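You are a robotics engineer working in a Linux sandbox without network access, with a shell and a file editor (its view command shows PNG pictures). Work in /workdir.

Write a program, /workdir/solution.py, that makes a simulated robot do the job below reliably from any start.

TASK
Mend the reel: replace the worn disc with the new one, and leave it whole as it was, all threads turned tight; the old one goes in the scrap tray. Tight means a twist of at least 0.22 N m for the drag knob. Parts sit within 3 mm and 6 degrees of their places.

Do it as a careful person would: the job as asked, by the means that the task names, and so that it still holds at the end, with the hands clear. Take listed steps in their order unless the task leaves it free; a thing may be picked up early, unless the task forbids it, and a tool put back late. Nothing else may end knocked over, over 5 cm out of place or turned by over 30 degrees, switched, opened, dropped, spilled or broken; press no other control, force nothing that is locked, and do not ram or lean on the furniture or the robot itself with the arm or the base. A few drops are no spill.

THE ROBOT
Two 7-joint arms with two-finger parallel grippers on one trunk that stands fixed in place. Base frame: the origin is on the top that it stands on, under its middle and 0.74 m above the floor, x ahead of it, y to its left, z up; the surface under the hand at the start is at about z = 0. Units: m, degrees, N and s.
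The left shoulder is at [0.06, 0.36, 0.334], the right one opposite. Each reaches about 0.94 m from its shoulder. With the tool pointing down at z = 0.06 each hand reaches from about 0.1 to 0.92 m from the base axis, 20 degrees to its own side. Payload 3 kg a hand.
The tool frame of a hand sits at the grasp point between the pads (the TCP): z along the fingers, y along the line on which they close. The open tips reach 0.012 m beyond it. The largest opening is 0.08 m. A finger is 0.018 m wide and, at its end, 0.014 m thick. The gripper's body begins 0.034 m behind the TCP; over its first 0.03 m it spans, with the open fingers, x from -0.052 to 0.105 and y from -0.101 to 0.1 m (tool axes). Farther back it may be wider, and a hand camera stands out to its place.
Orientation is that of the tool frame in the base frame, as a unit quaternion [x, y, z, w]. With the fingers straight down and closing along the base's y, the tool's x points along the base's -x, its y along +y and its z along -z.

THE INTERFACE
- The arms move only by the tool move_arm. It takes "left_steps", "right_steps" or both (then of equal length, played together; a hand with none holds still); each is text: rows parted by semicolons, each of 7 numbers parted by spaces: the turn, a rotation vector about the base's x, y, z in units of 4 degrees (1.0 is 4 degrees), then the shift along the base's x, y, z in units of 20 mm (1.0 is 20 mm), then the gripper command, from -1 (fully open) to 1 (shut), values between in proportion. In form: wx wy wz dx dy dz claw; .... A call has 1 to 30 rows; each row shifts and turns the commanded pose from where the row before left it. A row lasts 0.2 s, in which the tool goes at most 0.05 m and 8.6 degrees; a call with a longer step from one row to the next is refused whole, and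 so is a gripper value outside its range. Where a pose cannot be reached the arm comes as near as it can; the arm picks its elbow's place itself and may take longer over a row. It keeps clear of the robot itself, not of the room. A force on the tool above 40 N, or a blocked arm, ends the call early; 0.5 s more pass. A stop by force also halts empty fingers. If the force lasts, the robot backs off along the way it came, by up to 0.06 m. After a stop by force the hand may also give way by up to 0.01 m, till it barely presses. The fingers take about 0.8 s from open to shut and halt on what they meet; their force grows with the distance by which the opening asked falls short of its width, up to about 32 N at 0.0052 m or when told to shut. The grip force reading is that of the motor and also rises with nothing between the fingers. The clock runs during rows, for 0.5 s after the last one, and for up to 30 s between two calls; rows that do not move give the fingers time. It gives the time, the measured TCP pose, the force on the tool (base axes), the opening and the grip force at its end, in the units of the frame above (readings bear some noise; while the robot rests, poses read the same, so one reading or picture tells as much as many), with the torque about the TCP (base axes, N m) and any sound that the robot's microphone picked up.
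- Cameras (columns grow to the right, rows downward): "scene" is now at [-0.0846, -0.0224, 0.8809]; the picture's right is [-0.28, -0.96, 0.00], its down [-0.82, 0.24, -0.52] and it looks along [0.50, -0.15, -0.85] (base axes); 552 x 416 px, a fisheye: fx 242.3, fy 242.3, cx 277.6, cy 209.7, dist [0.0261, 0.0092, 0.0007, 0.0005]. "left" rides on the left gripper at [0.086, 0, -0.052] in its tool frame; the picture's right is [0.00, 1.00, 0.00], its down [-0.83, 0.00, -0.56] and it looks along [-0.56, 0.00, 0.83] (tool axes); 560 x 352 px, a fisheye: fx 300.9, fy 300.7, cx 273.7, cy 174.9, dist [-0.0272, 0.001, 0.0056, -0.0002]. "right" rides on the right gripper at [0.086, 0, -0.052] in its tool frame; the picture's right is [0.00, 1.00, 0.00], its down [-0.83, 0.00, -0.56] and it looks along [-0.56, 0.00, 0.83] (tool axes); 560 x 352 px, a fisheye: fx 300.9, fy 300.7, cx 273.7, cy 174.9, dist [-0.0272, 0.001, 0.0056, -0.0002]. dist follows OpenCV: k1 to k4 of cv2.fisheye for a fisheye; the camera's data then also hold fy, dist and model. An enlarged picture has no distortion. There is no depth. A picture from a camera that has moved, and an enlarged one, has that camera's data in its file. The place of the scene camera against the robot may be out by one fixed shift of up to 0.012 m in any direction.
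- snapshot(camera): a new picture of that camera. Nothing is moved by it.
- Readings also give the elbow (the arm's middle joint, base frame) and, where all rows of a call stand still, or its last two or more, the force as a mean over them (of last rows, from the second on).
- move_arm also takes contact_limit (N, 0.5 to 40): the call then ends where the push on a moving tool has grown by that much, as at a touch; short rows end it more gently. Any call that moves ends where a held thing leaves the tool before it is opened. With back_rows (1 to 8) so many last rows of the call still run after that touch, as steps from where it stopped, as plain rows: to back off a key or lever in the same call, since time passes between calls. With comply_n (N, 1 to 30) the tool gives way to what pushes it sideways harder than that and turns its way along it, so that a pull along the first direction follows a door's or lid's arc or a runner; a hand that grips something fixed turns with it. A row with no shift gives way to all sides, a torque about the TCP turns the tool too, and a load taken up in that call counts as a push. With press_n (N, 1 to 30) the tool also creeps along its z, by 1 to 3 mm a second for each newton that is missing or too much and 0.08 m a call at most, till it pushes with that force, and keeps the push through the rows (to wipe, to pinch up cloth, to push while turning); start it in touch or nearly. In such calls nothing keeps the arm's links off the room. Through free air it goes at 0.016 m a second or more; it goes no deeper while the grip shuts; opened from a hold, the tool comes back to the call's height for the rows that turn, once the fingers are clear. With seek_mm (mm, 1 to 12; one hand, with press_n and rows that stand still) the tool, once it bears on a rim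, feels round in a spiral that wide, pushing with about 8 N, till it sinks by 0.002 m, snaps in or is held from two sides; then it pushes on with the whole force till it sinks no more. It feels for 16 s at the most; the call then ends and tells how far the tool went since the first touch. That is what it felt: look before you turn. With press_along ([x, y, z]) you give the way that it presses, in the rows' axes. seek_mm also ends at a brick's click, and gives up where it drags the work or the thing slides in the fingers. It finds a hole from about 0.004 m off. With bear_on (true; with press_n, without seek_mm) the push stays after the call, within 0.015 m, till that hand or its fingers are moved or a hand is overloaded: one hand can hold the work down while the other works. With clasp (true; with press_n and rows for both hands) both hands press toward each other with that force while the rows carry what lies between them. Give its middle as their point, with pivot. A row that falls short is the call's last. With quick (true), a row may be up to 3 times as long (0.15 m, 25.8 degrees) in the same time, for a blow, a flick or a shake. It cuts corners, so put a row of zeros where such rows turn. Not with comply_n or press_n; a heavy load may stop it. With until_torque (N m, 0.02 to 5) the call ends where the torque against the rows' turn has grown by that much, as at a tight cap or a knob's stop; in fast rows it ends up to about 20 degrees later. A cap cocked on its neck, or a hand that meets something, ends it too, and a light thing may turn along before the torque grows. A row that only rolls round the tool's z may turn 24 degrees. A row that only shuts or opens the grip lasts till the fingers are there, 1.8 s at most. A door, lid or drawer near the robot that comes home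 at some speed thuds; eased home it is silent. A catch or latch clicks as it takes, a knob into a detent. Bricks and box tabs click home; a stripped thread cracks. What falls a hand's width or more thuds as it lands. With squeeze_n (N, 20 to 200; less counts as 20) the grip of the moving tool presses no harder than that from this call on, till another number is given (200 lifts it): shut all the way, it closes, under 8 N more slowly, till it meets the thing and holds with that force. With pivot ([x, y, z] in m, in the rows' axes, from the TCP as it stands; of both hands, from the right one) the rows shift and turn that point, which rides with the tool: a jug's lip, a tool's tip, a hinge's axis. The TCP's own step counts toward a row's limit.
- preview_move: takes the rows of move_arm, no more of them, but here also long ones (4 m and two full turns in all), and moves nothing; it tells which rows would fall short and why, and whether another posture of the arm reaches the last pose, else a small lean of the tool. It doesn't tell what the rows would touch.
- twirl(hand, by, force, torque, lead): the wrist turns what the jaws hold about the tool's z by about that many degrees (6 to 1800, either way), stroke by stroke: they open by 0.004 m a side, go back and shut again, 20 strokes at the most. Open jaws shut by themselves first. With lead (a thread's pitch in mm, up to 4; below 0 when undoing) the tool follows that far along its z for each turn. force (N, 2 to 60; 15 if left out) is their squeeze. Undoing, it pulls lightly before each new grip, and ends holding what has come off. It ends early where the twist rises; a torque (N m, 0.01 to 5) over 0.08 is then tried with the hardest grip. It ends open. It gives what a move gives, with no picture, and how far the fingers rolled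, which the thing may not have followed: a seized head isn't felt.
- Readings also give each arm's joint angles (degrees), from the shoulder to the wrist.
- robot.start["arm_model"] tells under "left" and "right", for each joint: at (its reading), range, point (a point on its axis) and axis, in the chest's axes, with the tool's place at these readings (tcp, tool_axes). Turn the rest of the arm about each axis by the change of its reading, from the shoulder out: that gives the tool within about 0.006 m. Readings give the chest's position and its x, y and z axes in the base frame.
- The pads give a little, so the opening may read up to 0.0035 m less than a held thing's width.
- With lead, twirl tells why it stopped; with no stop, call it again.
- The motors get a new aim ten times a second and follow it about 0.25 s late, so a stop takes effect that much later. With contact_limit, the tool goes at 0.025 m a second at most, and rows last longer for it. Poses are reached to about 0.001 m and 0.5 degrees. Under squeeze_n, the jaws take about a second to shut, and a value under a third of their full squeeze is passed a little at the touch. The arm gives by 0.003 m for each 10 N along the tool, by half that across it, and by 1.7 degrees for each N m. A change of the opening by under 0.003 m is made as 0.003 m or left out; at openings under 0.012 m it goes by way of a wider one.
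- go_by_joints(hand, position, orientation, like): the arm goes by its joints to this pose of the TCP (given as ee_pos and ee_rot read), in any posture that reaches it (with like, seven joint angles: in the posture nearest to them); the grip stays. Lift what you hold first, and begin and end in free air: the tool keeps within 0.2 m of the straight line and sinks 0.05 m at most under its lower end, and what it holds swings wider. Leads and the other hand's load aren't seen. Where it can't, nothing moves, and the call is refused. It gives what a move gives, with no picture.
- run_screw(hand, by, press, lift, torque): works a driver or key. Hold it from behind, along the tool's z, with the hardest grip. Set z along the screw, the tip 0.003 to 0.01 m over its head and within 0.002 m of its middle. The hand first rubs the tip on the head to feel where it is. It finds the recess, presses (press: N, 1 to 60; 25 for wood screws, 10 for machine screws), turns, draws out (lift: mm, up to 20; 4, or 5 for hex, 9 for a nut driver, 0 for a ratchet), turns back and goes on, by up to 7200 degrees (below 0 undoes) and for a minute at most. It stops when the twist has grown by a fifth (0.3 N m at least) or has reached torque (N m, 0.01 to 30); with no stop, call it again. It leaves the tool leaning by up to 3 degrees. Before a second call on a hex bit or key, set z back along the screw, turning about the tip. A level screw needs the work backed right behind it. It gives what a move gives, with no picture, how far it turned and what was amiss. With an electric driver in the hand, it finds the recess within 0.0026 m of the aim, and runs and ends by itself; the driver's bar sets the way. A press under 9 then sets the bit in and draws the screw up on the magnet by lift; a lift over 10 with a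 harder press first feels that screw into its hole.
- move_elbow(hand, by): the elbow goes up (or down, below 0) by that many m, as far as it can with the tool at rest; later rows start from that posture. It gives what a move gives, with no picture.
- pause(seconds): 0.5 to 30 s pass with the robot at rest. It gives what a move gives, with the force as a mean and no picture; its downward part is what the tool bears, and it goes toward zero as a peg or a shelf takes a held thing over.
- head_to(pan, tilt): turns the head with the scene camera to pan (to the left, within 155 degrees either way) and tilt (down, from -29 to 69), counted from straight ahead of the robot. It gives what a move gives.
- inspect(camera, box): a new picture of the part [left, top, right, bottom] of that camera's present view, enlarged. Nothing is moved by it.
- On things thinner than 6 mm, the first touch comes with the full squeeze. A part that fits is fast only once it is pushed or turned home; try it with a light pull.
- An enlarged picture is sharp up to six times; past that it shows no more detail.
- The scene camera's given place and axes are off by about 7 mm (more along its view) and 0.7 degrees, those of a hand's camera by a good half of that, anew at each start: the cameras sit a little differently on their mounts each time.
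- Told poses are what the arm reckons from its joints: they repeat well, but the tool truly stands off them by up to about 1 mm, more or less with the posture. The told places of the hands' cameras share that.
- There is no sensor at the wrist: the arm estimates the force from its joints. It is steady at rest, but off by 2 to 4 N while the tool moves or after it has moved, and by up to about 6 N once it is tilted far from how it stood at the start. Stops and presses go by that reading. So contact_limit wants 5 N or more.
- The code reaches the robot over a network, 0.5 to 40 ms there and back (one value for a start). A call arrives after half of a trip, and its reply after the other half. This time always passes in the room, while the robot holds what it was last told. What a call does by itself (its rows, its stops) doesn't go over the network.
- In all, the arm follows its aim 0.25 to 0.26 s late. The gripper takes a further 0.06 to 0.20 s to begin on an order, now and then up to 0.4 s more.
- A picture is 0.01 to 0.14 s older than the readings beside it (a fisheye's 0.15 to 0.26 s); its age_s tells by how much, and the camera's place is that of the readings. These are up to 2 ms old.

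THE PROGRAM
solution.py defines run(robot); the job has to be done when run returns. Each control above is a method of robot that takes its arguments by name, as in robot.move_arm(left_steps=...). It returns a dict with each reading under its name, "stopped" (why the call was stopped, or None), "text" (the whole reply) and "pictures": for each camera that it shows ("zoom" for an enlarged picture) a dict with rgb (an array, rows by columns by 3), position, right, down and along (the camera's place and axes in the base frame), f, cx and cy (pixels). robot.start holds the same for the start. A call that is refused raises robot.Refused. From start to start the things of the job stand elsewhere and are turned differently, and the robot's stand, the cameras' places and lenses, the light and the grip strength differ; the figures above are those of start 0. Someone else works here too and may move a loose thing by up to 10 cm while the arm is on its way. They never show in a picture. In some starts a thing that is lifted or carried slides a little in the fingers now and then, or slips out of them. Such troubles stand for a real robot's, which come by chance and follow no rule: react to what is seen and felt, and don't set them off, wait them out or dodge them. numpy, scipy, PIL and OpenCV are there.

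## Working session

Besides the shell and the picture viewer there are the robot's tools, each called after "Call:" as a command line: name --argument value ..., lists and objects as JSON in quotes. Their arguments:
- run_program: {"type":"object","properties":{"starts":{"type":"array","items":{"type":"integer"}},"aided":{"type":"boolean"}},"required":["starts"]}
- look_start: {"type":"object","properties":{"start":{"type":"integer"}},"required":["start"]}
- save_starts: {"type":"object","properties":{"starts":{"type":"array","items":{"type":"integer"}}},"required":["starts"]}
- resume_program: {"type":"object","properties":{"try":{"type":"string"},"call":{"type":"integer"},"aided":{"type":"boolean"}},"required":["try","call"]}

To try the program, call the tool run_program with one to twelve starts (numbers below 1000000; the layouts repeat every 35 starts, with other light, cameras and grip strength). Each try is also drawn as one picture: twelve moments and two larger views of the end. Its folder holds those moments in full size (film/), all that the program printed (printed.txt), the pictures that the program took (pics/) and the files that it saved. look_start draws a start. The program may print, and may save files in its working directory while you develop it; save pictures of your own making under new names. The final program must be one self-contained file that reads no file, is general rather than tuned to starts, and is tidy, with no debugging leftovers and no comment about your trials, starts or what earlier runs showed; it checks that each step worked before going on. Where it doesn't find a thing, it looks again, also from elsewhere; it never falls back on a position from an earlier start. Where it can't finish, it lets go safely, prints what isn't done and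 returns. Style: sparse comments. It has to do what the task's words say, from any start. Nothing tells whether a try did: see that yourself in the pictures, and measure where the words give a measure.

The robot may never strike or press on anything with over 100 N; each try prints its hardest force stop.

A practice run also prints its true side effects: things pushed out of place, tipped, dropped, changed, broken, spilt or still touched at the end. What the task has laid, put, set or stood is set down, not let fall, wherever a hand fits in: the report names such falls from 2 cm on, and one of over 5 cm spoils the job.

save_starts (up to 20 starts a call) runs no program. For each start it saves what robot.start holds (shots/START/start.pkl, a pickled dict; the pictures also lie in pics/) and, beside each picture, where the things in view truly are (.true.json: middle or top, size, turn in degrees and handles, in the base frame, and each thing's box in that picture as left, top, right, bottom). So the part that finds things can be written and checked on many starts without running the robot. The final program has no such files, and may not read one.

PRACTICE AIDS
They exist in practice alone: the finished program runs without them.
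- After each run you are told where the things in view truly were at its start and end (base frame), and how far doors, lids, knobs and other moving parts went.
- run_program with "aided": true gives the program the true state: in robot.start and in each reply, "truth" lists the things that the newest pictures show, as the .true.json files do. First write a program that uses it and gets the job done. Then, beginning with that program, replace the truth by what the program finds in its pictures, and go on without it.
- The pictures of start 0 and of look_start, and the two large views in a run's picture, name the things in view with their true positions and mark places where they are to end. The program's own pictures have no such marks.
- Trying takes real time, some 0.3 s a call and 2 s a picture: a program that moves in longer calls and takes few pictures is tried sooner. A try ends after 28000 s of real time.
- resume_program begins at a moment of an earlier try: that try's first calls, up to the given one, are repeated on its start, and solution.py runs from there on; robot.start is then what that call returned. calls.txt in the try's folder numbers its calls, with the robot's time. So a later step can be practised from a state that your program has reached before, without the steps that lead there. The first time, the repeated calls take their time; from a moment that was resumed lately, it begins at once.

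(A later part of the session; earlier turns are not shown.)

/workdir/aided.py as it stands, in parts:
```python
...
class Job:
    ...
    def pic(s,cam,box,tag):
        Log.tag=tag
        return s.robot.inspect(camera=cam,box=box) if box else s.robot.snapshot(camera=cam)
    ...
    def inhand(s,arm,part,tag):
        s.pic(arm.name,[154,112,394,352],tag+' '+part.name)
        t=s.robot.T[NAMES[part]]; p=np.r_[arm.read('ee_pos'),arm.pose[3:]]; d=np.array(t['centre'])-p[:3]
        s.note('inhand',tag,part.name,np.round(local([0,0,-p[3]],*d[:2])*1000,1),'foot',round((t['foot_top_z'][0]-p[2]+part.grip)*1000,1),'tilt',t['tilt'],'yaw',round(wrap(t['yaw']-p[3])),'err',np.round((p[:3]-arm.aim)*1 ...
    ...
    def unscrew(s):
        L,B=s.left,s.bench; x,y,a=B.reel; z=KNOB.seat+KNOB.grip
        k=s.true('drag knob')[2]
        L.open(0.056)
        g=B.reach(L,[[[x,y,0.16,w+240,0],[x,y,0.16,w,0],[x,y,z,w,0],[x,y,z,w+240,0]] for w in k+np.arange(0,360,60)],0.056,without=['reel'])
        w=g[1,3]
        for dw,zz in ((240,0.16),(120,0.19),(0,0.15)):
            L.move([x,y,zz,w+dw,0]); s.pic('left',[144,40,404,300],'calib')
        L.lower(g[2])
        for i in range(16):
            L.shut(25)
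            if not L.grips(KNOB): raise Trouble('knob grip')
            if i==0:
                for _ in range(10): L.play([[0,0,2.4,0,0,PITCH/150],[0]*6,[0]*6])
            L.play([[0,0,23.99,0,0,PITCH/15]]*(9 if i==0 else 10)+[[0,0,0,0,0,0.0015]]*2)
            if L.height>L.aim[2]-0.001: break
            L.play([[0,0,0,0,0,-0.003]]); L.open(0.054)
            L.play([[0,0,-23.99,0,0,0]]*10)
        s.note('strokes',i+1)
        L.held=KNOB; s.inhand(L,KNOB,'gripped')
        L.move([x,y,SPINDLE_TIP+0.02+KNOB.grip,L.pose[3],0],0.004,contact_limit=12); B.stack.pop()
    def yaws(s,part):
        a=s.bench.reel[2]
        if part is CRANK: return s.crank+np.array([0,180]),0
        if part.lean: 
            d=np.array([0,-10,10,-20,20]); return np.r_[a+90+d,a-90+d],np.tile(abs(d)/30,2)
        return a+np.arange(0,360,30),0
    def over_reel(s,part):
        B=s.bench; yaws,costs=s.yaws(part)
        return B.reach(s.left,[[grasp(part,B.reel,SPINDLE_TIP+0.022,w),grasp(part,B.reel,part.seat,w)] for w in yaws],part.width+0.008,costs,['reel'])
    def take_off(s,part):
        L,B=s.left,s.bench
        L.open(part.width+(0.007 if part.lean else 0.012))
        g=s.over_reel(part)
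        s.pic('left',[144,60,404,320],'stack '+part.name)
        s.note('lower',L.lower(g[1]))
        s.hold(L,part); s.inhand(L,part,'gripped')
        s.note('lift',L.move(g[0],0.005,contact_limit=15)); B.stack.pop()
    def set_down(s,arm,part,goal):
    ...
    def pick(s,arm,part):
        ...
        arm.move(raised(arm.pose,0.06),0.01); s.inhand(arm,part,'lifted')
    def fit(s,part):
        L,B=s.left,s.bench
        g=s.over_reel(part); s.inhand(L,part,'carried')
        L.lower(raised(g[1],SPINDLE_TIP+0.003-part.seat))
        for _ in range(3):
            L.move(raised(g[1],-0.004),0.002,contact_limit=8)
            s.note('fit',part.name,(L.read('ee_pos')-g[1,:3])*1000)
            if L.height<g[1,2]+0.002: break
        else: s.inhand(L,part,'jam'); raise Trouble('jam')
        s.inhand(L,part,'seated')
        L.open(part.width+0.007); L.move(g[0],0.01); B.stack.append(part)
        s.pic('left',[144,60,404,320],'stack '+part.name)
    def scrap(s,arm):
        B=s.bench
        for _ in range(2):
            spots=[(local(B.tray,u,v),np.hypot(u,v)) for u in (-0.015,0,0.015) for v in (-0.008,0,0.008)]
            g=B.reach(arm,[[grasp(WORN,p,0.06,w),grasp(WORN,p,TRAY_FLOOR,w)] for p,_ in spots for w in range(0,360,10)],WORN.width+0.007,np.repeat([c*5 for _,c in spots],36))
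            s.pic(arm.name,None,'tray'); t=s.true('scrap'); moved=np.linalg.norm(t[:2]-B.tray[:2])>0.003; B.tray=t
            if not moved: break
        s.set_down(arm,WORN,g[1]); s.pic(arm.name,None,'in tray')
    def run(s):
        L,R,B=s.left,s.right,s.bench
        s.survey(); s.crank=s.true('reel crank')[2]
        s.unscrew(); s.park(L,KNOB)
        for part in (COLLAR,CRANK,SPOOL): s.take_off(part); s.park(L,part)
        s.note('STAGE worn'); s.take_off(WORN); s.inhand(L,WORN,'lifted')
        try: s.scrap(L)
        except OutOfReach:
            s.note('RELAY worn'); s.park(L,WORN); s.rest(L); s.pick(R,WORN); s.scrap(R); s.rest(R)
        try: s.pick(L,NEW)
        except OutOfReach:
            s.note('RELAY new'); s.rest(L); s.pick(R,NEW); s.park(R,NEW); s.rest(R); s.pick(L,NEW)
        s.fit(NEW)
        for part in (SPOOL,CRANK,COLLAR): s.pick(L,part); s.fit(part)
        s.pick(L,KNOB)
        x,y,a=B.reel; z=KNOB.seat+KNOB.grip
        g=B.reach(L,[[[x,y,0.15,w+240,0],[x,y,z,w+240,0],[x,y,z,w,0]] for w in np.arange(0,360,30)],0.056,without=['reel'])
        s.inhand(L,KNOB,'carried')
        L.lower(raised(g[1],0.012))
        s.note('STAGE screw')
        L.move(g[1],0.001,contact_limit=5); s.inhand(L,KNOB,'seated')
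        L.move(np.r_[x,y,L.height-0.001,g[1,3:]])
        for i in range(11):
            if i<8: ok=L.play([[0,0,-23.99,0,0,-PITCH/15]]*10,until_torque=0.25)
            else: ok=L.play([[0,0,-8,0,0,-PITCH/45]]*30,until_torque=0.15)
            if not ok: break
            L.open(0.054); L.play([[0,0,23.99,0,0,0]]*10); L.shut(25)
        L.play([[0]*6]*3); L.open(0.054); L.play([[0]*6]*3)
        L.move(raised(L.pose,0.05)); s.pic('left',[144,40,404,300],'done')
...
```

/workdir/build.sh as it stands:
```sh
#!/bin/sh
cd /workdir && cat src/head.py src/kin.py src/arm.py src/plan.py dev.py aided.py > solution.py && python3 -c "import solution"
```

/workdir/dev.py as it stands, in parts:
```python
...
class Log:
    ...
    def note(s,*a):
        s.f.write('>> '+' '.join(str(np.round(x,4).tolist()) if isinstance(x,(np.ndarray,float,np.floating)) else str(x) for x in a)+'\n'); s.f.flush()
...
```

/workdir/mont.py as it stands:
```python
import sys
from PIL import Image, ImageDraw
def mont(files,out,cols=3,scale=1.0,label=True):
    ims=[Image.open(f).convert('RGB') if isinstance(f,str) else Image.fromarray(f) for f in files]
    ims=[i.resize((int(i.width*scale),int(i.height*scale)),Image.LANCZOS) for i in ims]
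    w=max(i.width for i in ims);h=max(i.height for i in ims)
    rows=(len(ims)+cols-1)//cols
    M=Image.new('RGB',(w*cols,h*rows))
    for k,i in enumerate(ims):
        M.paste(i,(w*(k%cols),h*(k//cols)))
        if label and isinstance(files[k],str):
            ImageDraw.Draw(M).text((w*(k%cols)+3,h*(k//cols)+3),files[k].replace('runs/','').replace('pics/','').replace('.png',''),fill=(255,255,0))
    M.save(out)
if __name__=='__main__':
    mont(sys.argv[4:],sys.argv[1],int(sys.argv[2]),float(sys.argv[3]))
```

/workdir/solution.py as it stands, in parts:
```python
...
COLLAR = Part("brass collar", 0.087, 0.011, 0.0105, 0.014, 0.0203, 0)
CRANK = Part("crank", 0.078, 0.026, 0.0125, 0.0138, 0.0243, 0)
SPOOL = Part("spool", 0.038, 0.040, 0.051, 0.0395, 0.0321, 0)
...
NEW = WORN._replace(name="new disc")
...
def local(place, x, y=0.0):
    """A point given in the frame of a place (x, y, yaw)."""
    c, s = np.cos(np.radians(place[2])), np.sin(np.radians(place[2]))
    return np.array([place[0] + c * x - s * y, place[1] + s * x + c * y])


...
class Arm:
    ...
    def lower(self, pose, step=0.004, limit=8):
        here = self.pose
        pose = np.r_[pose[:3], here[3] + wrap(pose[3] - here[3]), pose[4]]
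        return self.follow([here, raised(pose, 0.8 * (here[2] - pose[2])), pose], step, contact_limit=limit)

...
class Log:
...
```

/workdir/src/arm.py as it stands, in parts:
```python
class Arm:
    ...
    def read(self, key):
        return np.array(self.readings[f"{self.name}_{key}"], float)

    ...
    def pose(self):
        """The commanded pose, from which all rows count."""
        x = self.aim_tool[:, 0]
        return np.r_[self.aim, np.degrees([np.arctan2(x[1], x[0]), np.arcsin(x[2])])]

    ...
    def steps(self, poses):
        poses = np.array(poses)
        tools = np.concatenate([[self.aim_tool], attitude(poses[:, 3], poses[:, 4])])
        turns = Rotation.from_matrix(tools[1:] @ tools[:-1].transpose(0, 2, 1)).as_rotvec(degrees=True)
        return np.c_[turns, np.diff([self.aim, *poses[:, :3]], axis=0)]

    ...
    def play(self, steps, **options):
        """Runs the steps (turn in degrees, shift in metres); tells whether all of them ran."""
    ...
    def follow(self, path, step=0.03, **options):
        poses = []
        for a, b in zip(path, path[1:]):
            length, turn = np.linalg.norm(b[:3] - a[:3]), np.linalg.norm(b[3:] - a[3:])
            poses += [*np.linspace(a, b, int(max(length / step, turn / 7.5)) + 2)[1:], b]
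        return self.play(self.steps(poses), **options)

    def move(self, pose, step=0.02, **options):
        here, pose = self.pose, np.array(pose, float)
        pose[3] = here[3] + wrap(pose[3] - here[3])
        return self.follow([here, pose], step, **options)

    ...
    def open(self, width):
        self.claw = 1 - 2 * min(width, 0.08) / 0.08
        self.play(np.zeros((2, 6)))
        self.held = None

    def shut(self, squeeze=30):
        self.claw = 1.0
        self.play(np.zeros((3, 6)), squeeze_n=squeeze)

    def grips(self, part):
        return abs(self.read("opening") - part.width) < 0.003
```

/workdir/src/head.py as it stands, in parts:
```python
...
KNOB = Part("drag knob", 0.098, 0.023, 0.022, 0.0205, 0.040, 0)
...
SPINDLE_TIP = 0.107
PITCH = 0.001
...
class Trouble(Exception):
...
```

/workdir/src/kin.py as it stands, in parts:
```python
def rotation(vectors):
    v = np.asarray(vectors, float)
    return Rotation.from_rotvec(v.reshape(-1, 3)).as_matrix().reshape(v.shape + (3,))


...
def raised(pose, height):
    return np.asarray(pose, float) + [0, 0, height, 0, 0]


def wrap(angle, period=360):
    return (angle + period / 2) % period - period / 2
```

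```bash
cd /workdir && grep '^#' runs/011_start1/log.txt | sed -n 8,26p | cut -c1-150
```

```text
#8 move_ l 10r t17.5 [0.3203 -0.2 0.1702] [-90.4 0.2 -0.0] F[-0.4 1.7 0.0] Tz0.08 o0.0541 g0.0 
#9 move_ l 10r t20.1 [0.3208 -0.1997 0.1704] [150.3 0.0 0.0] F[1.4 0.2 0.6] Tz0.14 o0.0541 g0.0 
#10 move_ l 10r t22.6 [0.3202 -0.1995 0.1699] [-90.3 0.1 -0.1] F[1.0 0.6 0.3] Tz0.02 o0.0541 g0.0 
#11 move_ l 2r t23.7 [0.3203 -0.1995 0.1698] [-89.7 0.1 -0.1] F[1.0 0.4 0.3] Tz0.1 o0.04 g0.0 
#12 move_ l 10r t26.2 [0.3202 -0.2002 0.1707] [150.6 -0.4 -0.0] F[-0.1 0.6 0.1] Tz0.06 o0.04 g0.0 
#13 move_ l 2r t27.4 [0.3202 -0.2001 0.1705] [149.9 -0.4 -0.0] F[-0.7 0.2 0.1] Tz0.07 o0.0541 g0.1 
#14 move_ l 10r t29.9 [0.3203 -0.2 0.1707] [-90.2 0.2 0.1] F[0.3 0.8 0.0] Tz0.09 o0.0541 g0.0 
#15 move_ l 2r t31.0 [0.3204 -0.2 0.1706] [-90.2 0.2 0.2] F[-0.6 0.5 0.3] Tz0.2 o0.04 g0.1 
#16 move_ l 10r t33.5 [0.3202 -0.2001 0.1714] [150.5 0.1 0.1] F[0.4 0.0 1.1] Tz-0.11 o0.04 g0.0 
#17 move_ l 2r t34.7 [0.3201 -0.2001 0.1714] [149.7 0.3 0.1] F[0.5 -0.3 0.4] Tz-0.08 o0.0541 g0.0 
#18 move_ l 10r t37.2 [0.3194 -0.2003 0.1721] [-90.5 -0.1 -0.1] F[-0.3 0.0 0.9] Tz0.01 o0.0541 g0.0 
#19 move_ l 2r t38.3 [0.3202 -0.1998 0.1719] [-89.8 -0.2 -0.1] F[0.2 1.0 0.5] Tz0.13 o0.04 g0.1 
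#20 move_ l 10r t40.8 [0.32 -0.2002 0.1734] [150.5 -0.0 -0.1] F[-0.5 0.4 0.3] Tz0.09 o0.04 g0.0 
#21 move_ l 2r t42.0 [0.3199 -0.2002 0.1733] [149.9 -0.0 -0.1] F[-0.1 1.1 0.2] Tz0.06 o0.0541 g0.0 
#22 move_ l 2r t42.9 [0.3199 -0.1999 0.1754] [149.9 -0.0 -0.1] F[-0.3 0.6 -0.1] Tz0.07 o0.0541 g0.0 
#23 move_ l 1r t43.6 [0.3198 -0.1997 0.1732] [149.9 -0.0 -0.1] F[-0.4 0.0 0.6] Tz0.03 o0.0541 g0.1 
#24 move_ l 2r t44.5 [0.3199 -0.1996 0.1756] [149.9 -0.0 -0.1] F[0.3 0.3 0.3] Tz-0.03 o0.0541 g0.0 
#25 move_ l 1r t45.3 [0.3199 -0.1997 0.1731] [149.9 0.0 0.0] F[0.4 0.7 0.5] Tz0.17 o0.0541 g0.1 
#26 move_ l 2r t46.2 [0.3199 -0.1999 0.1754] [149.9 -0.0 -0.1] F[0.3 0.5 0.3] Tz-0.01 o0.0541 g0.1 
```

```bash
cd /workdir && python3 - <<'E'
s=open('src/arm.py').read()
s=s.replace('''        return self.play(self.steps(poses), **options)
''','''        done = self.play(self.steps(poses), **options)
        if not options:
            self.aim = (self.aim + self.read("ee_pos")) / 2
        return done

    def roll(self, angle, rate=24, **options):
        """Turns about the upright tool's axis and follows the thread."""
        count = int(abs(angle) / rate) + 1
        return self.play(np.tile([0, 0, angle, 0, 0, angle / 360 * PITCH], (count, 1)) / count, **options)

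    def swing(self, pose, angle):
        """Turns the open hand by about that angle, to a pose nearby."""
        angle += wrap(pose[3] - self.pose[3] - angle)
        count = int(abs(angle) / 24) + 1
        self.play([*self.steps([pose - [0, 0, 0, angle, 0]]), *[[0, 0, angle / count, 0, 0, 0]] * count])
        self.aim = (self.aim + self.read("ee_pos")) / 2
''')
open('src/arm.py','w').write(s)
s=open('aided.py').read()
a=s.index('        for i in range(16):'); b=s.index("    def yaws(")
s=s[:a]+'''        for i in range(16):
            L.shut(25)
            if not L.grips(KNOB): raise Trouble('knob grip')
            p0=L.read('ee_pos'); L.roll(239.9); p1=L.read('ee_pos')
            M=rotation([0,0,np.radians(240)])[:2,:2]; s.note('pivot',(np.linalg.solve(np.eye(2)-M,p1[:2]-M@p0[:2])-[x,y])*1000)
            L.play([[0,0,0,0,0,0.002]]*2)
            if L.height>p1[2]+0.0025 and L.move([*L.pose[:2],SPINDLE_TIP+0.02+KNOB.grip,L.pose[3],0],0.004,contact_limit=10): break
            L.open(0.054); L.swing(raised(g[2],(i+1)*PITCH*2/3),-240)
        else: raise Trouble('knob stays')
        s.note('strokes',i+1)
        L.held=KNOB; B.stack.pop()
'''+s[b:]
s=s.replace('''            if i<8: ok=L.play([[0,0,-23.99,0,0,-PITCH/15]]*10,until_torque=0.25)
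            else: ok=L.play([[0,0,-8,0,0,-PITCH/45]]*30,until_torque=0.15)
''','''            ok=L.roll(-239.9,24 if i<8 else 8,until_torque=0.3)
''').replace("L.play([[0,0,23.99,0,0,0]]*10); L.shut(25)","L.swing(raised(g[1],0.0055-i*PITCH*2/3),240); L.shut(25)")
s=s.replace("        s.note('lift',L.move(g[0],0.005,contact_limit=15)); B.stack.pop()","        if not L.move(g[0],0.005,contact_limit=15): s.inhand(L,part,'stuck'); raise Trouble('lift')\n        B.stack.pop()")
open('aided.py','w').write(s)
E
./build.sh && python3 fake.py 1
```

```text
1 ok 6 376 []
```

Call:
run_program --starts '[1]' --aided true

```text
start 1: the program ran to its end; ended at 283 s after 161 calls; force stops 0; side effects: tr disc is still touched; picture: runs/012_start1/film.png
truly, at the start (base frame, m): new disc middle [0.301, -0.385, 0.005], turned 143.0 degrees; line spool middle [0.32, -0.2, 0.058], turned -90.0 degrees; reel crank middle [0.32, -0.2, 0.091], turned -90.0 degrees; brass collar middle [0.32, -0.2, 0.092], turned -90.0 degrees; drag knob middle [0.32, -0.2, 0.109], turned -90.0 degrees; scrap top [0.214, -0.006, 0.004], turned -91.0 degrees; leaflet middle [0.579, -0.105, 0.133], turned -95.0 degrees
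truly, at the end (base frame, m): new disc middle [0.32, -0.2, 0.055], turned -165.0 degrees; line spool middle [0.44, 0.2, 0.02], turned -90.0 degrees; reel crank middle [0.381, 0.08, 0.013], turned -60.0 degrees; brass collar middle [0.18, -0.181, 0.005], turned -52.0 degrees; worn disc middle [0.214, -0.006, 0.009], turned 179.0 degrees; scrap top [0.214, -0.006, 0.004], turned -91.0 degrees; scrap tray middle [0.214, -0.006, 0.011], turned -91.0 degrees; leaflet middle [0.579, -0.105, 0.133], turned -95.0 degrees
TROUBLE 161 jam
```

```bash
cd /workdir; grep '^>>' runs/012_start1/log.txt | cut -c4-200
```

```text
pivot [-0.0845, 0.3577]
pivot [0.2423, 0.3423]
pivot [-0.0768, 0.2866]
pivot [-0.05, 0.2711]
pivot [-0.0634, 0.3789]
pivot [-0.0711, 0.35]
pivot [-0.0345, 0.1866]
pivot [0.1077, 0.1289]
pivot [0.0077, 0.2289]
pivot [-0.0077, 0.2134]
strokes 10
inhand lifted drag knob [-0.5, -0.2] foot -1.0 tilt 0 yaw 0 err [0.5, 0.0, 1.0]
inhand carried drag knob [0.4, -0.1] foot -0.7 tilt 0 yaw 0 err [0.1, -0.4, -0.3]
down drag knob 1.0
lower True
inhand gripped brass collar [0.1, 0.5] foot -0.3 tilt 0 yaw 150 err [0.5, 0.2, 0.3]
inhand lifted brass collar [0.4, 0.0] foot 0.3 tilt 0 yaw 150 err [0.2, -0.3, 0.7]
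inhand carried brass collar [0.4, -0.1] foot 0.2 tilt 0 yaw 151 err [0.3, -0.3, -0.2]
down brass collar -0.2
lower True
inhand gripped crank [-0.0, 0.2] foot -0.4 tilt 0 yaw -180 err [0.2, 0.0, 0.4]
inhand lifted crank [-0.1, -0.7] foot -1.0 tilt 0 yaw -180 err [0.3, 0.1, 0.0]
inhand carried crank [-0.0, 0.1] foot -0.3 tilt 0 yaw -180 err [0.1, 0.1, 0.3]
down crank 0.5
lower True
inhand gripped spool [-0.2, 0.2] foot -0.7 tilt 0 yaw 150 err [0.1, 0.3, 0.7]
inhand lifted spool [-0.7, -0.3] foot -0.7 tilt 0 yaw 150 err [0.4, 0.5, 1.7]
inhand carried spool [-0.5, 0.4] foot -0.5 tilt 0 yaw 150 err [0.1, 0.6, 0.5]
down spool 0.5
STAGE worn
lower True
inhand gripped worn disc [4.0, 0.6] foot 0.9 tilt 0 yaw -1 err [0.4, 0.0, -0.9]
inhand lifted worn disc [3.8, 0.5] foot 1.6 tilt 0 yaw -1 err [0.5, -0.2, -1.6]
inhand carried worn disc [4.3, -0.2] foot 1.0 tilt 0 yaw -1 err [0.3, -0.2, -1.0]
down worn disc -1.0
lower True
inhand gripped new disc [4.5, 0.2] foot -0.4 tilt 0 yaw -75 err [0.2, -0.6, 0.4]
inhand lifted new disc [5.2, 0.1] foot -0.7 tilt 0 yaw -75 err [-0.1, -0.1, 0.4]
inhand carried new disc [5.0, -0.2] foot -0.6 tilt 0 yaw -75 err [0.1, 0.0, 0.3]
fit new disc [0.4, 0.6, 66.7]
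fit new disc [0.1, 0.6, 66.7]
fit new disc [-0.1, 0.5, 22.4]
inhand jam new disc [4.5, 0.1] foot -0.4 tilt 0 yaw -75 err [0.0, 0.0, 0.0]
TROUBLE jam
```

```bash
cd /workdir && sed -n '/STAGE worn/,$p' runs/012_start1/log.txt | cut -c1-210 | sed 's/move_ l //'; cat > pk.py <<'E'
import pickle,glob,cv2,sys,numpy as np
def load(f):
    d=pickle.load(open(f,'rb')); d['pic']['rgb']=cv2.imdecode(d['pic']['rgb'],1); d['file']=f
    d['T']={t['name']:t for t in d.get('truth') or []}
    return d
def pics(run,tag=''):
    for f in sorted(glob.glob(f'/workdir/runs/{run}*/p*.pkl')):
        d=load(f)
        if d['tag'].startswith(tag): yield d
def label(d,im=None):
    im=(d['pic']['rgb'] if im is None else im).copy(); cv2.putText(im,d['file'].split('/')[-2][:3]+' '+d['file'][-8:-4]+' '+d['tag'],(4,24),0,0.8,(255,0,255),2); return im
if __name__=='__main__':
    from mont import mont
    mont([label(d) for d in pics(sys.argv[1],sys.argv[2])][:30],'tmp/m.png',int(sys.argv[3]),float(sys.argv[4]))
E
python3 pk.py 012 '' 6 0.5
```

```text
>> STAGE worn
#127 2r t219.9 [0.4405 0.2 0.1003] [120.1 0.0 0.0] F[0.7 0.8 -1.1] Tz-0.01 o0.0598 g0.2 
#128 preview_move 12r every row is in reach
#129 29r t226.4 [0.3204 -0.1966 0.1461] [-90.1 34.8 -0.2] F[-1.8 0.4 0.8] Tz0.23 o0.0598 g0.0 
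#130 inspect camera=left box=[144, 60, 404, 320] 
#131 29r contact_limit=8 t232.8 [0.3204 -0.196 0.0438] [-90.0 34.8 -0.2] F[-1.3 1.2 0.9] Tz0.25 o0.0598 g0.0 
>> lower True
#132 3r squeeze_n=30 t234.3 [0.3204 -0.196 0.0436] [-90.0 34.8 -0.2] F[-1.5 1.4 1.1] Tz0.31 o0.0529 g28.7 
      TRUTH worn disc [0.321, -0.2, 0.033] y-91.0 t0
#133 inspect camera=left box=[154, 112, 394, 352] 
>> inhand gripped worn disc [4.0, 0.6] foot 0.9 tilt 0 yaw -1 err [0.4, 0.0, -0.9]
#134 22r contact_limit=15 t239.3 [0.3205 -0.1962 0.1439] [-90.0 34.8 -0.2] F[-1.4 0.3 -1.0] Tz0.13 o0.0529 g28.5 
      TRUTH worn disc [0.321, -0.2, 0.134] y-91.0 t0
#135 inspect camera=left box=[154, 112, 394, 352] 
>> inhand lifted worn disc [3.8, 0.5] foot 1.6 tilt 0 yaw -1 err [0.5, -0.2, -1.6]
#136 preview_move 12r every row is in reach
#137 21r t244.4 [0.2188 -0.0063 0.0754] [179.8 35.2 -0.3] F[-0.1 -0.9 1.6] Tz-0.03 o0.0529 g29.2 
      TRUTH worn disc [0.215, -0.006, 0.065] y179.0 t0
#138 snapshot camera=left 
#139 4r contact_limit=8 t247.0 [0.2183 -0.0062 0.0295] [179.8 35.2 -0.3] F[-0.4 0.3 0.3] Tz0.11 o0.0529 g28.8 
      TRUTH worn disc [0.214, -0.006, 0.019] y179.0 t0
#140 inspect camera=left box=[154, 112, 394, 352] 
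>> inhand carried worn disc [4.3, -0.2] foot 1.0 tilt 0 yaw -1 err [0.3, -0.2, -1.0]
#141 15r contact_limit=5 t250.2 [0.2181 -0.0059 0.0195] [179.8 35.2 -0.1] F[-0.5 0.8 0.7] Tz0.09 o0.0529 g28.3 stopped in row 13 (left hand): the force on the tool changed by as much as was asked; the c
      TRUTH worn disc [0.214, -0.006, 0.009] y179.0 t0
>> down worn disc -1.0
#142 2r t251.3 [0.2182 -0.0059 0.0195] [179.8 35.2 -0.1] F[-0.4 0.2 0.4] Tz0.07 o0.061 g0.1 
#143 8r t253.4 [0.2181 -0.0059 0.0792] [179.8 35.2 -0.1] F[-0.4 1.3 0.3] Tz0.12 o0.061 g0.0 
#144 snapshot camera=left 
#145 2r t254.6 [0.2182 -0.0059 0.0791] [179.8 35.2 -0.1] F[-0.2 1.2 0.2] Tz0.12 o0.0669 g0.1 
#146 preview_move 12r every row is in reach
#147 24r t260.1 [0.3037 -0.3826 0.0762] [-141.8 34.8 0.1] F[-0.7 -0.7 0.6] Tz0.07 o0.0669 g0.1 
#148 inspect camera=left box=[134, 35, 414, 315] 
#149 17r contact_limit=8 t264.1 [0.3043 -0.3831 0.0168] [-141.8 34.8 0.1] F[-1.8 0.3 0.9] Tz0.22 o0.0669 g0.2 
>> lower True
#150 3r squeeze_n=30 t265.8 [0.3044 -0.3831 0.0169] [-141.8 34.8 0.1] F[-1.8 0.1 1.0] Tz0.21 o0.0513 g29.1 
      TRUTH new disc [0.301, -0.386, 0.005] y143.0 t0
#151 inspect camera=left box=[154, 112, 394, 352] 
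>> inhand gripped new disc [4.5, 0.2] foot -0.4 tilt 0 yaw -75 err [0.2, -0.6, 0.4]
#152 8r t268.0 [0.304 -0.3827 0.0772] [-141.8 34.8 0.1] F[-0.5 0.2 0.1] Tz0.06 o0.0513 g29.4 
      TRUTH new disc [0.3, -0.386, 0.065] y143.0 t0
#153 inspect camera=left box=[154, 112, 394, 352] 
>> inhand lifted new disc [5.2, 0.1] foot -0.7 tilt 0 yaw -75 err [-0.1, -0.1, 0.4]
#154 preview_move 12r every row is in reach
#155 16r t272.0 [0.3202 -0.196 0.1461] [-90.1 34.7 -0.2] F[-0.7 0.8 0.2] Tz0.1 o0.0513 g28.8 
      TRUTH new disc [0.32, -0.201, 0.134] y-165.0 t0
#156 inspect camera=left box=[154, 112, 394, 352] 
>> inhand carried new disc [5.0, -0.2] foot -0.6 tilt 0 yaw -75 err [0.1, 0.0, 0.3]
#157 7r contact_limit=8 t273.9 [0.32 -0.1965 0.1265] [-90.1 34.7 -0.2] F[-1.2 1.0 -0.2] Tz0.15 o0.0513 g29.4 
      TRUTH new disc [0.32, -0.201, 0.115] y-165.0 t0
#158 30r contact_limit=8 t276.4 [0.3204 -0.1954 0.1112] [-90.1 34.7 -0.2] F[-1.7 1.4 0.6] Tz0.23 o0.0513 g29.2 stopped in row 10 (left hand): the force on the tool changed by as much as was asked; the c
      TRUTH new disc [0.32, -0.2, 0.099] y-165.0 t0
>> fit new disc [0.4, 0.6, 66.7]
#159 30r contact_limit=8 t277.5 [0.3201 -0.1954 0.1112] [-90.1 34.7 -0.2] F[-0.7 0.7 -0.8] Tz0.21 o0.0513 g29.0 stopped in row 3 (left hand): the force on the tool changed by as much as was asked; the c
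>> fit new disc [0.1, 0.6, 66.7]
#160 30r contact_limit=8 t282.9 [0.3199 -0.1955 0.0669] [-89.9 35.2 0.3] F[-1.7 1.6 0.5] Tz0.22 o0.0513 g29.0 stopped in row 24 (left hand): the force on the tool changed by as much as was asked; the co
      TRUTH new disc [0.32, -0.2, 0.055] y-165.0 t0
>> fit new disc [-0.1, 0.5, 22.4]
#161 inspect camera=left box=[154, 112, 394, 352] 
>> inhand jam new disc [4.5, 0.1] foot -0.4 tilt 0 yaw -75 err [0.0, 0.0, 0.0]
>> TROUBLE jam
```

View /workdir/tmp/m.png

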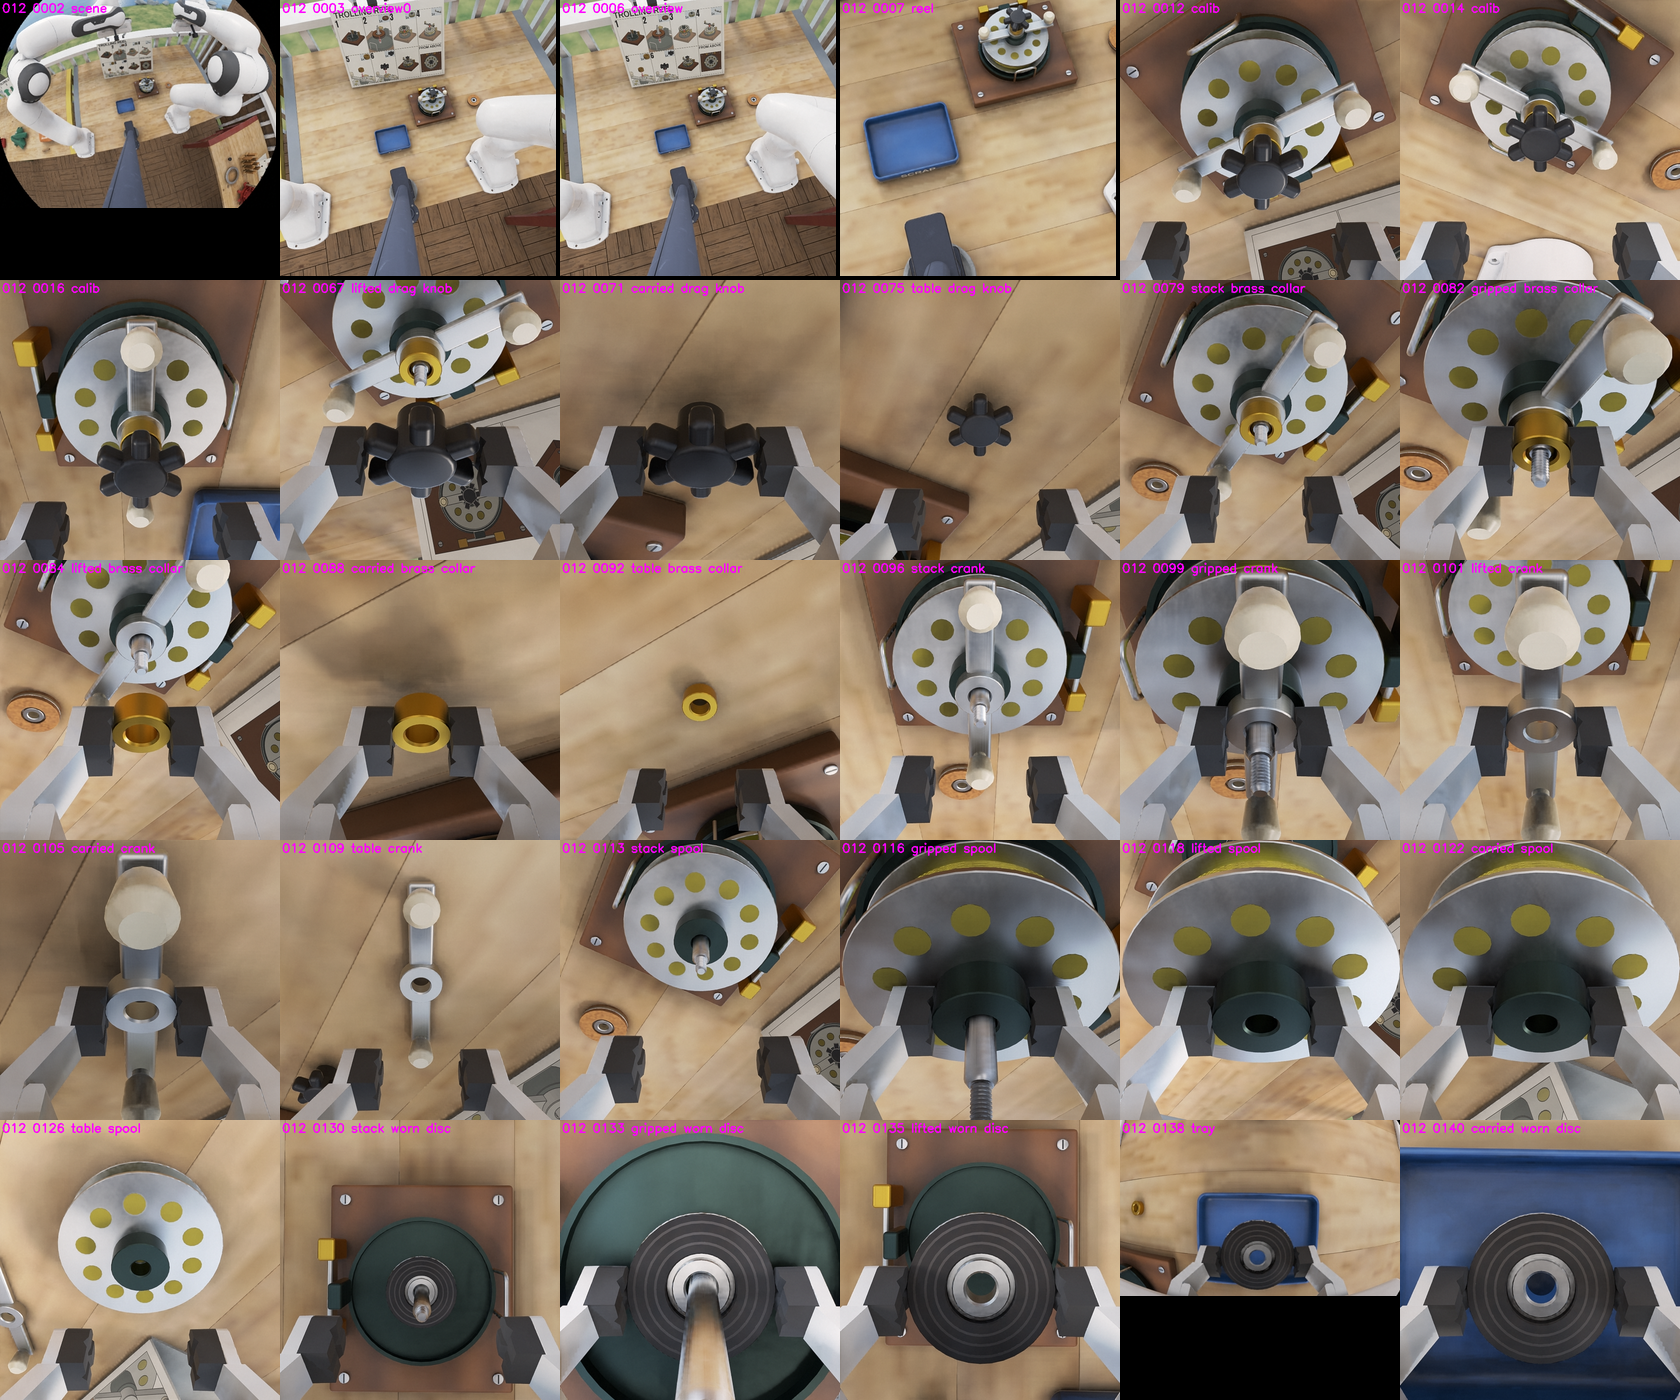

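```bash
cd /workdir && python3 - <<'E'
from pk import *
from mont import mont
mont([label(d) for d in pics('012')][30:],'tmp/m.png',3,0.9)
E
grep -n '^#158\|^#160' runs/012_start1/log.txt
```

```text
239:#158 move_ l 30r contact_limit=8 t276.4 [0.3204 -0.1954 0.1112] [-90.1 34.7 -0.2] F[-1.7 1.4 0.6] Tz0.23 o0.0513 g29.2 stopped in row 10 (left hand): the force on the tool changed by as much as was asked; the commanded pose now lies on the row's line as far along as the tool got
244:#160 move_ l 30r contact_limit=8 t282.9 [0.3199 -0.1955 0.0669] [-89.9 35.2 0.3] F[-1.7 1.6 0.5] Tz0.22 o0.0513 g29.0 stopped in row 24 (left hand): the force on the tool changed by as much as was asked; the commanded pose now lies on the row's line as far along as the tool got
```

View /workdir/tmp/m.png

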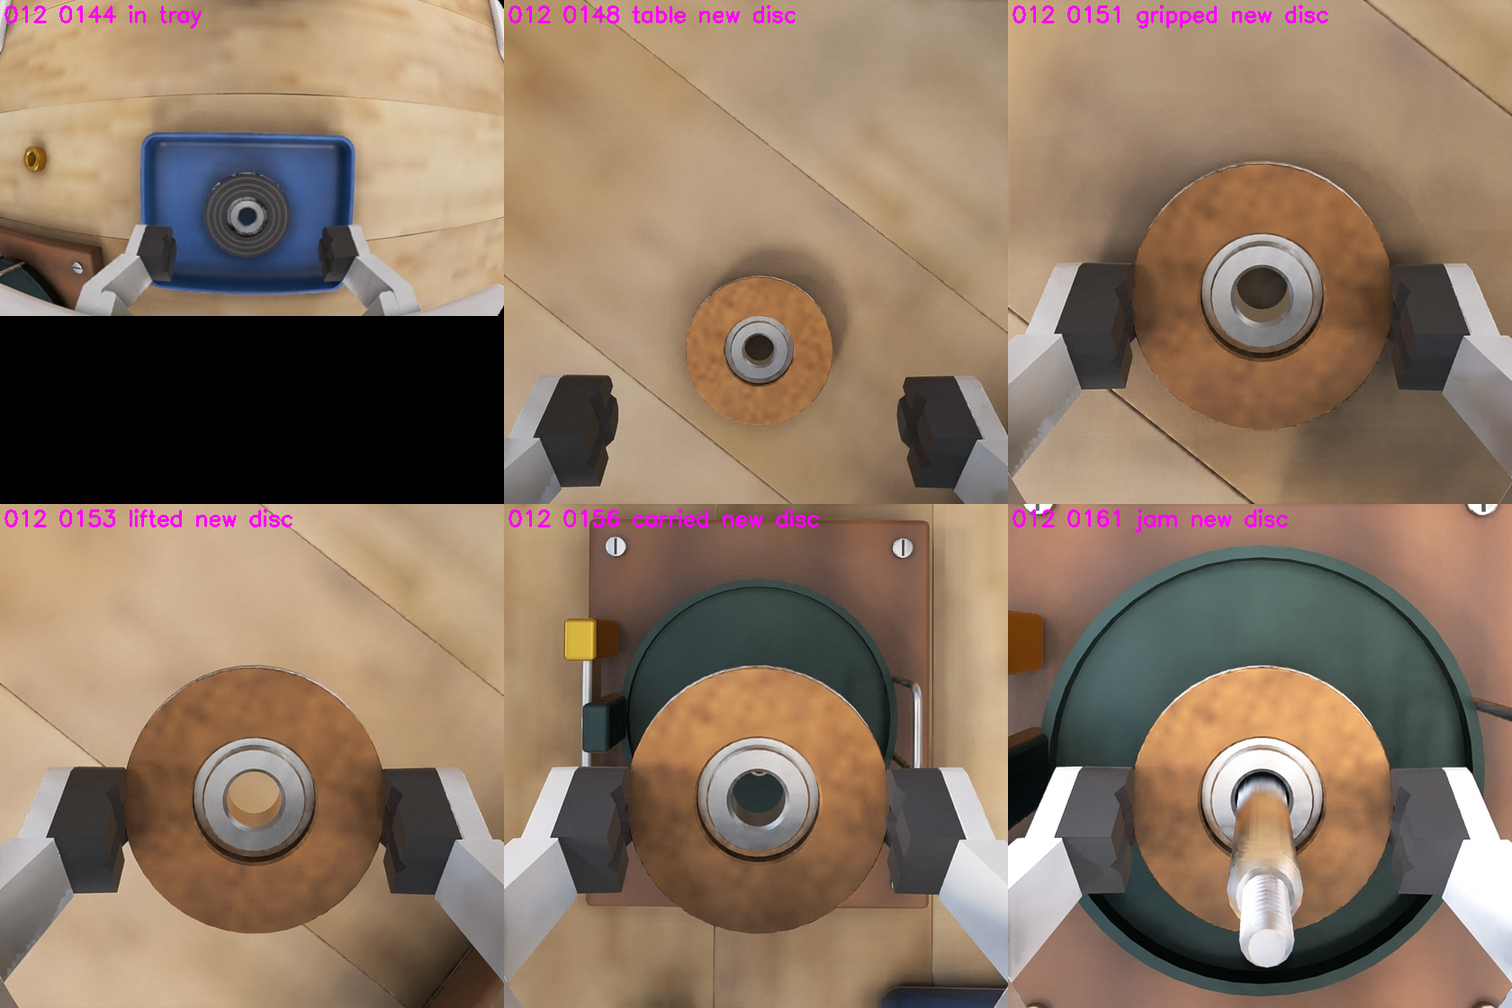

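```bash
cd /workdir && grep -o 'drag knob \[[^;]*' runs/012_start1/log.txt | tail -1; python3 - <<'E'
s=open('aided.py').read()
s=s.replace('''        s.fit(NEW)
        for part in (SPOOL,CRANK,COLLAR): s.pick(L,part); s.fit(part)
        s.pick(L,KNOB)
''','''        s.fit(NEW); s.rest_of_job()
    def rest_of_job(s):
        L,R,B=s.left,s.right,s.bench
        for part in (SPOOL,CRANK,COLLAR): s.pick(L,part); s.fit(part)
        s.pick(L,KNOB)
''')
open('aided.py','w').write(s)
E
cat > probe.py <<'E'
def run(robot):
    R=Log(robot); J=Job(R); L=J.left; B=J.bench
    B.reel=np.array([0.32,-0.2,0]); L.claw=1; L.held=NEW
    def rep(t):
        T=R.T['new disc']; R.note(t,np.round((L.read('ee_pos')-g[:3])*1000,1),L.read('ft_force'),'tilt',T['tilt'],'rel',np.round((T['centre']-L.read('ee_pos'))*1000,1),R.last['time_s'])
    g=np.array([0.32,-0.195,0.0445,-90,35])
    def top(d):
        L.move(raised(g,0.095),0.01); L.move(raised(g,0.088)+[*d,0,0,0],0.004); L.move(raised(g,0.082)+[*d,0,0,0],0.004)
    for d in [(0,0),(0.0007,0),(-0.0007,0),(0,0.0007),(0,-0.0007)]:
        top(d); L.move(raised(g,-0.004)+[*d,0,0,0],0.004,contact_limit=8); rep(f'plain {d}')
    for d in [(0.0015,0),(0,0.0015),(0,-0.002)]:
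        top(d); L.play([[0]*6]*25,press_n=7,press_along=[0,0,-1]); rep(f'press {d}')
        L.aim=L.read('ee_pos')
        L.play([[0]*6]*5,press_n=8,press_along=[0,0,-1],seek_mm=3); rep(f'seek {d}')
        L.aim=L.read('ee_pos')
E
./build.sh; cat probe.py >> solution.py
```

```text
drag knob [0.361, -0.041, 0.012] y120.0 t0
```

Call:
resume_program --try "012_start1" --call 157 --aided true

```text
start 1: the program ran to its end; ended at 403 s after 35 calls; force stops 0; side effects: tr disc is still touched; picture: runs/013_start1/film.png
truly, at the start (base frame, m): new disc middle [0.301, -0.385, 0.005], turned 143.0 degrees; line spool middle [0.32, -0.2, 0.058], turned -90.0 degrees; reel crank middle [0.32, -0.2, 0.091], turned -90.0 degrees; brass collar middle [0.32, -0.2, 0.092], turned -90.0 degrees; drag knob middle [0.32, -0.2, 0.109], turned -90.0 degrees; scrap top [0.214, -0.006, 0.004], turned -91.0 degrees; leaflet middle [0.579, -0.105, 0.133], turned -95.0 degrees
truly, at the end (base frame, m): new disc middle [0.32, -0.199, 0.033], turned -165.0 degrees; line spool middle [0.44, 0.2, 0.02], turned -90.0 degrees; reel crank middle [0.381, 0.08, 0.013], turned -60.0 degrees; brass collar middle [0.18, -0.181, 0.005], turned -52.0 degrees; drag knob middle [0.361, -0.041, 0.012], turned 120.0 degrees; worn disc middle [0.214, -0.006, 0.009], turned 179.0 degrees; scrap top [0.214, -0.006, 0.004], turned -91.0 degrees; scrap tray middle [0.214, -0.006, 0.011], turned -91.0 degrees; leaflet middle [0.579, -0.105, 0.133], turned -95.0 degrees
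```

```bash
cd /workdir; ls runs | tail -1; grep '^>>' runs/013*/log.txt | cut -c4-200; grep 'press_n' runs/013*/log.txt | cut -c60-450
```

```text
013_start1
plain (0, 0) [-0.1, -0.1, 0.3] [-2.2, 1.4, 2.8] tilt 0 rel [0.1, -4.9, -11.8] 282.5
plain (0.0007, 0) [0.5, -0.1, 67.0] [-1.2, 0.7, 0.0] tilt 0 rel [0.5, -4.9, -11.5] 289.2
plain (-0.0007, 0) [-0.3, 0.0, 0.2] [-0.4, 1.7, 0.9] tilt 0 rel [0.3, -5.0, -11.7] 298.0
plain (0, 0.0007) [0.3, 0.2, 0.1] [-1.0, 1.0, 0.8] tilt 0 rel [0.7, -5.2, -11.6] 308.2
plain (0, -0.0007) [0.5, -0.5, 66.6] [-1.0, 0.0, -0.9] tilt 0 rel [0.5, -4.5, -11.1] 314.9
press (0.0015, 0) [0.4, 0.0, 44.6] [-4.1, 0.9, 1.1] tilt 0 rel [0.6, -5.0, -11.1] 324.0
seek (0.0015, 0) [-0.7, 0.5, -0.2] [2.0, -3.0, 7.7] tilt 0 rel [0.7, -4.5, -11.3] 345.9
press (0, 0.0015) [-0.2, 0.8, 45.0] [-0.6, -2.4, 1.0] tilt 0 rel [0.2, -4.8, -11.5] 356.4
seek (0, 0.0015) [0.4, -0.4, -0.5] [-0.4, 2.2, 1.6] tilt 0 rel [0.6, -4.6, -11.0] 368.2
press (0, -0.002) [0.0, -0.6, 61.2] [-2.2, 3.8, 2.0] tilt 1 rel [0.0, -4.4, -10.7] 378.7
seek (0, -0.002) [-0.2, 0.4, -1.2] [-2.1, -1.5, 7.4] tilt 0 rel [0.2, -4.4, -10.3] 403.3
04 -0.195 0.0891] [-90.1 35.1 -0.0] F[-4.1 0.9 1.1] Tz0.16 o0.0513 g28.6 
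5.9 [0.3193 -0.1945 0.0443] [-91.1 35.5 -0.5] F[2.0 -3.0 7.7] Tz0.06 o0.0515 g28.9 the left tool went since the first touch: [-0.0011 0.0007 -0.0005]
98 -0.1942 0.0895] [-91.1 35.4 -0.4] F[-0.6 -2.4 1.0] Tz0.18 o0.0513 g28.9 
8.2 [0.3204 -0.1954 0.044] [-91.0 35.3 -0.6] F[-0.4 2.2 1.6] Tz0.18 o0.0515 g29.0 the left tool went since the first touch: [0.0004 -0.0009 -0.0003] | stopped in row 5 (left hand): it sank and bears again or is held from two sides; the commanded pose is now the measured one
 -0.1956 0.1057] [-90.1 35.0 0.1] F[-2.2 3.8 2.0] Tz0.3 o0.0515 g29.5 
3.3 [0.3198 -0.1946 0.0433] [-90.6 35.6 -0.1] F[-2.1 -1.5 7.4] Tz0.12 o0.0515 g29.8 the left tool went since the first touch: [-0.0002 0.0011 -0.0011]
```

```bash
cd /workdir
python3 - <<'E'
s=open('aided.py').read()
a=s.index('    def fit(s,part):'); b=s.index("    def scrap(")
s=s[:a]+'''    def fit(s,part,g=None):
        L,B=s.left,s.bench
        if g is None: g=s.over_reel(part)
        s.inhand(L,part,'carried')
        L.lower(raised(g[1],SPINDLE_TIP+0.003-part.seat))
        for _ in range(4):
            L.move(raised(g[1],-0.004),0.003,contact_limit=7)
            s.note('fit',part.name,np.round((L.read('ee_pos')-g[1,:3])*1000,1))
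            if L.height<g[1,2]+0.002: break
            L.play([[0]*6]*8,press_n=8,press_along=[0,0,-1]); L.aim=L.read('ee_pos')
        else: s.inhand(L,part,'jam'); raise Trouble('jam')
        s.inhand(L,part,'seated')
        L.open(part.width+0.007); L.move(g[0],0.01); B.stack.append(part)
        s.pic('left',[144,60,404,320],'stack '+part.name)
'''+s[b:]
open('aided.py','w').write(s)
E
cat > probe.py <<'E'
def run(robot):
    R=Log(robot); J=Job(R); L=J.left; B=J.bench
    B.reel=np.array([0.32,-0.2,0]); L.claw=1; L.held=NEW; B.stack=[]; B.tray=np.array([0.214,-0.006,-91]); J.crank=-90
    l=np.array([0.579,-0.105,-5]); B.leaflet=np.r_[local(l,-0.0965),l[2]]
    B.loose={SPOOL:np.array([.44,.2,0]),CRANK:np.array([.381,.08,-60]),COLLAR:np.array([.18,-.181,0]),KNOB:np.array([.361,-.041,120])}
    g=np.array([0.32,-0.195,0.0445,-90,35])
    try:
        J.fit(NEW,np.array([raised(g,0.101),g])); J.rest_of_job()
    except Trouble as e: print('TROUBLE',R.n,e)
E
./build.sh; cat probe.py >> solution.py
```

```text
(no output)
```

Call:
resume_program --try "012_start1" --call 157 --aided true

```text
start 1: the program ran to its end; ended at 522 s after 132 calls; force stops 0; side effects: none; picture: runs/014_start1/film.png
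truly, at the start (base frame, m): new disc middle [0.301, -0.385, 0.005], turned 143.0 degrees; line spool middle [0.32, -0.2, 0.058], turned -90.0 degrees; reel crank middle [0.32, -0.2, 0.091], turned -90.0 degrees; brass collar middle [0.32, -0.2, 0.092], turned -90.0 degrees; drag knob middle [0.32, -0.2, 0.109], turned -90.0 degrees; scrap top [0.214, -0.006, 0.004], turned -91.0 degrees; leaflet middle [0.579, -0.105, 0.133], turned -95.0 degrees
truly, at the end (base frame, m): line spool middle [0.32, -0.2, 0.058], turned 180.0 degrees; reel crank middle [0.321, -0.2, 0.091], turned -90.0 degrees; brass collar middle [0.321, -0.2, 0.092], turned -24.0 degrees; drag knob middle [0.32, -0.2, 0.109], turned 95.0 degrees; worn disc middle [0.214, -0.006, 0.009], turned 179.0 degrees; scrap top [0.214, -0.006, 0.004], turned -91.0 degrees; scrap tray middle [0.214, -0.006, 0.011], turned -91.0 degrees; leaflet middle [0.579, -0.105, 0.133], turned -95.0 degrees
```

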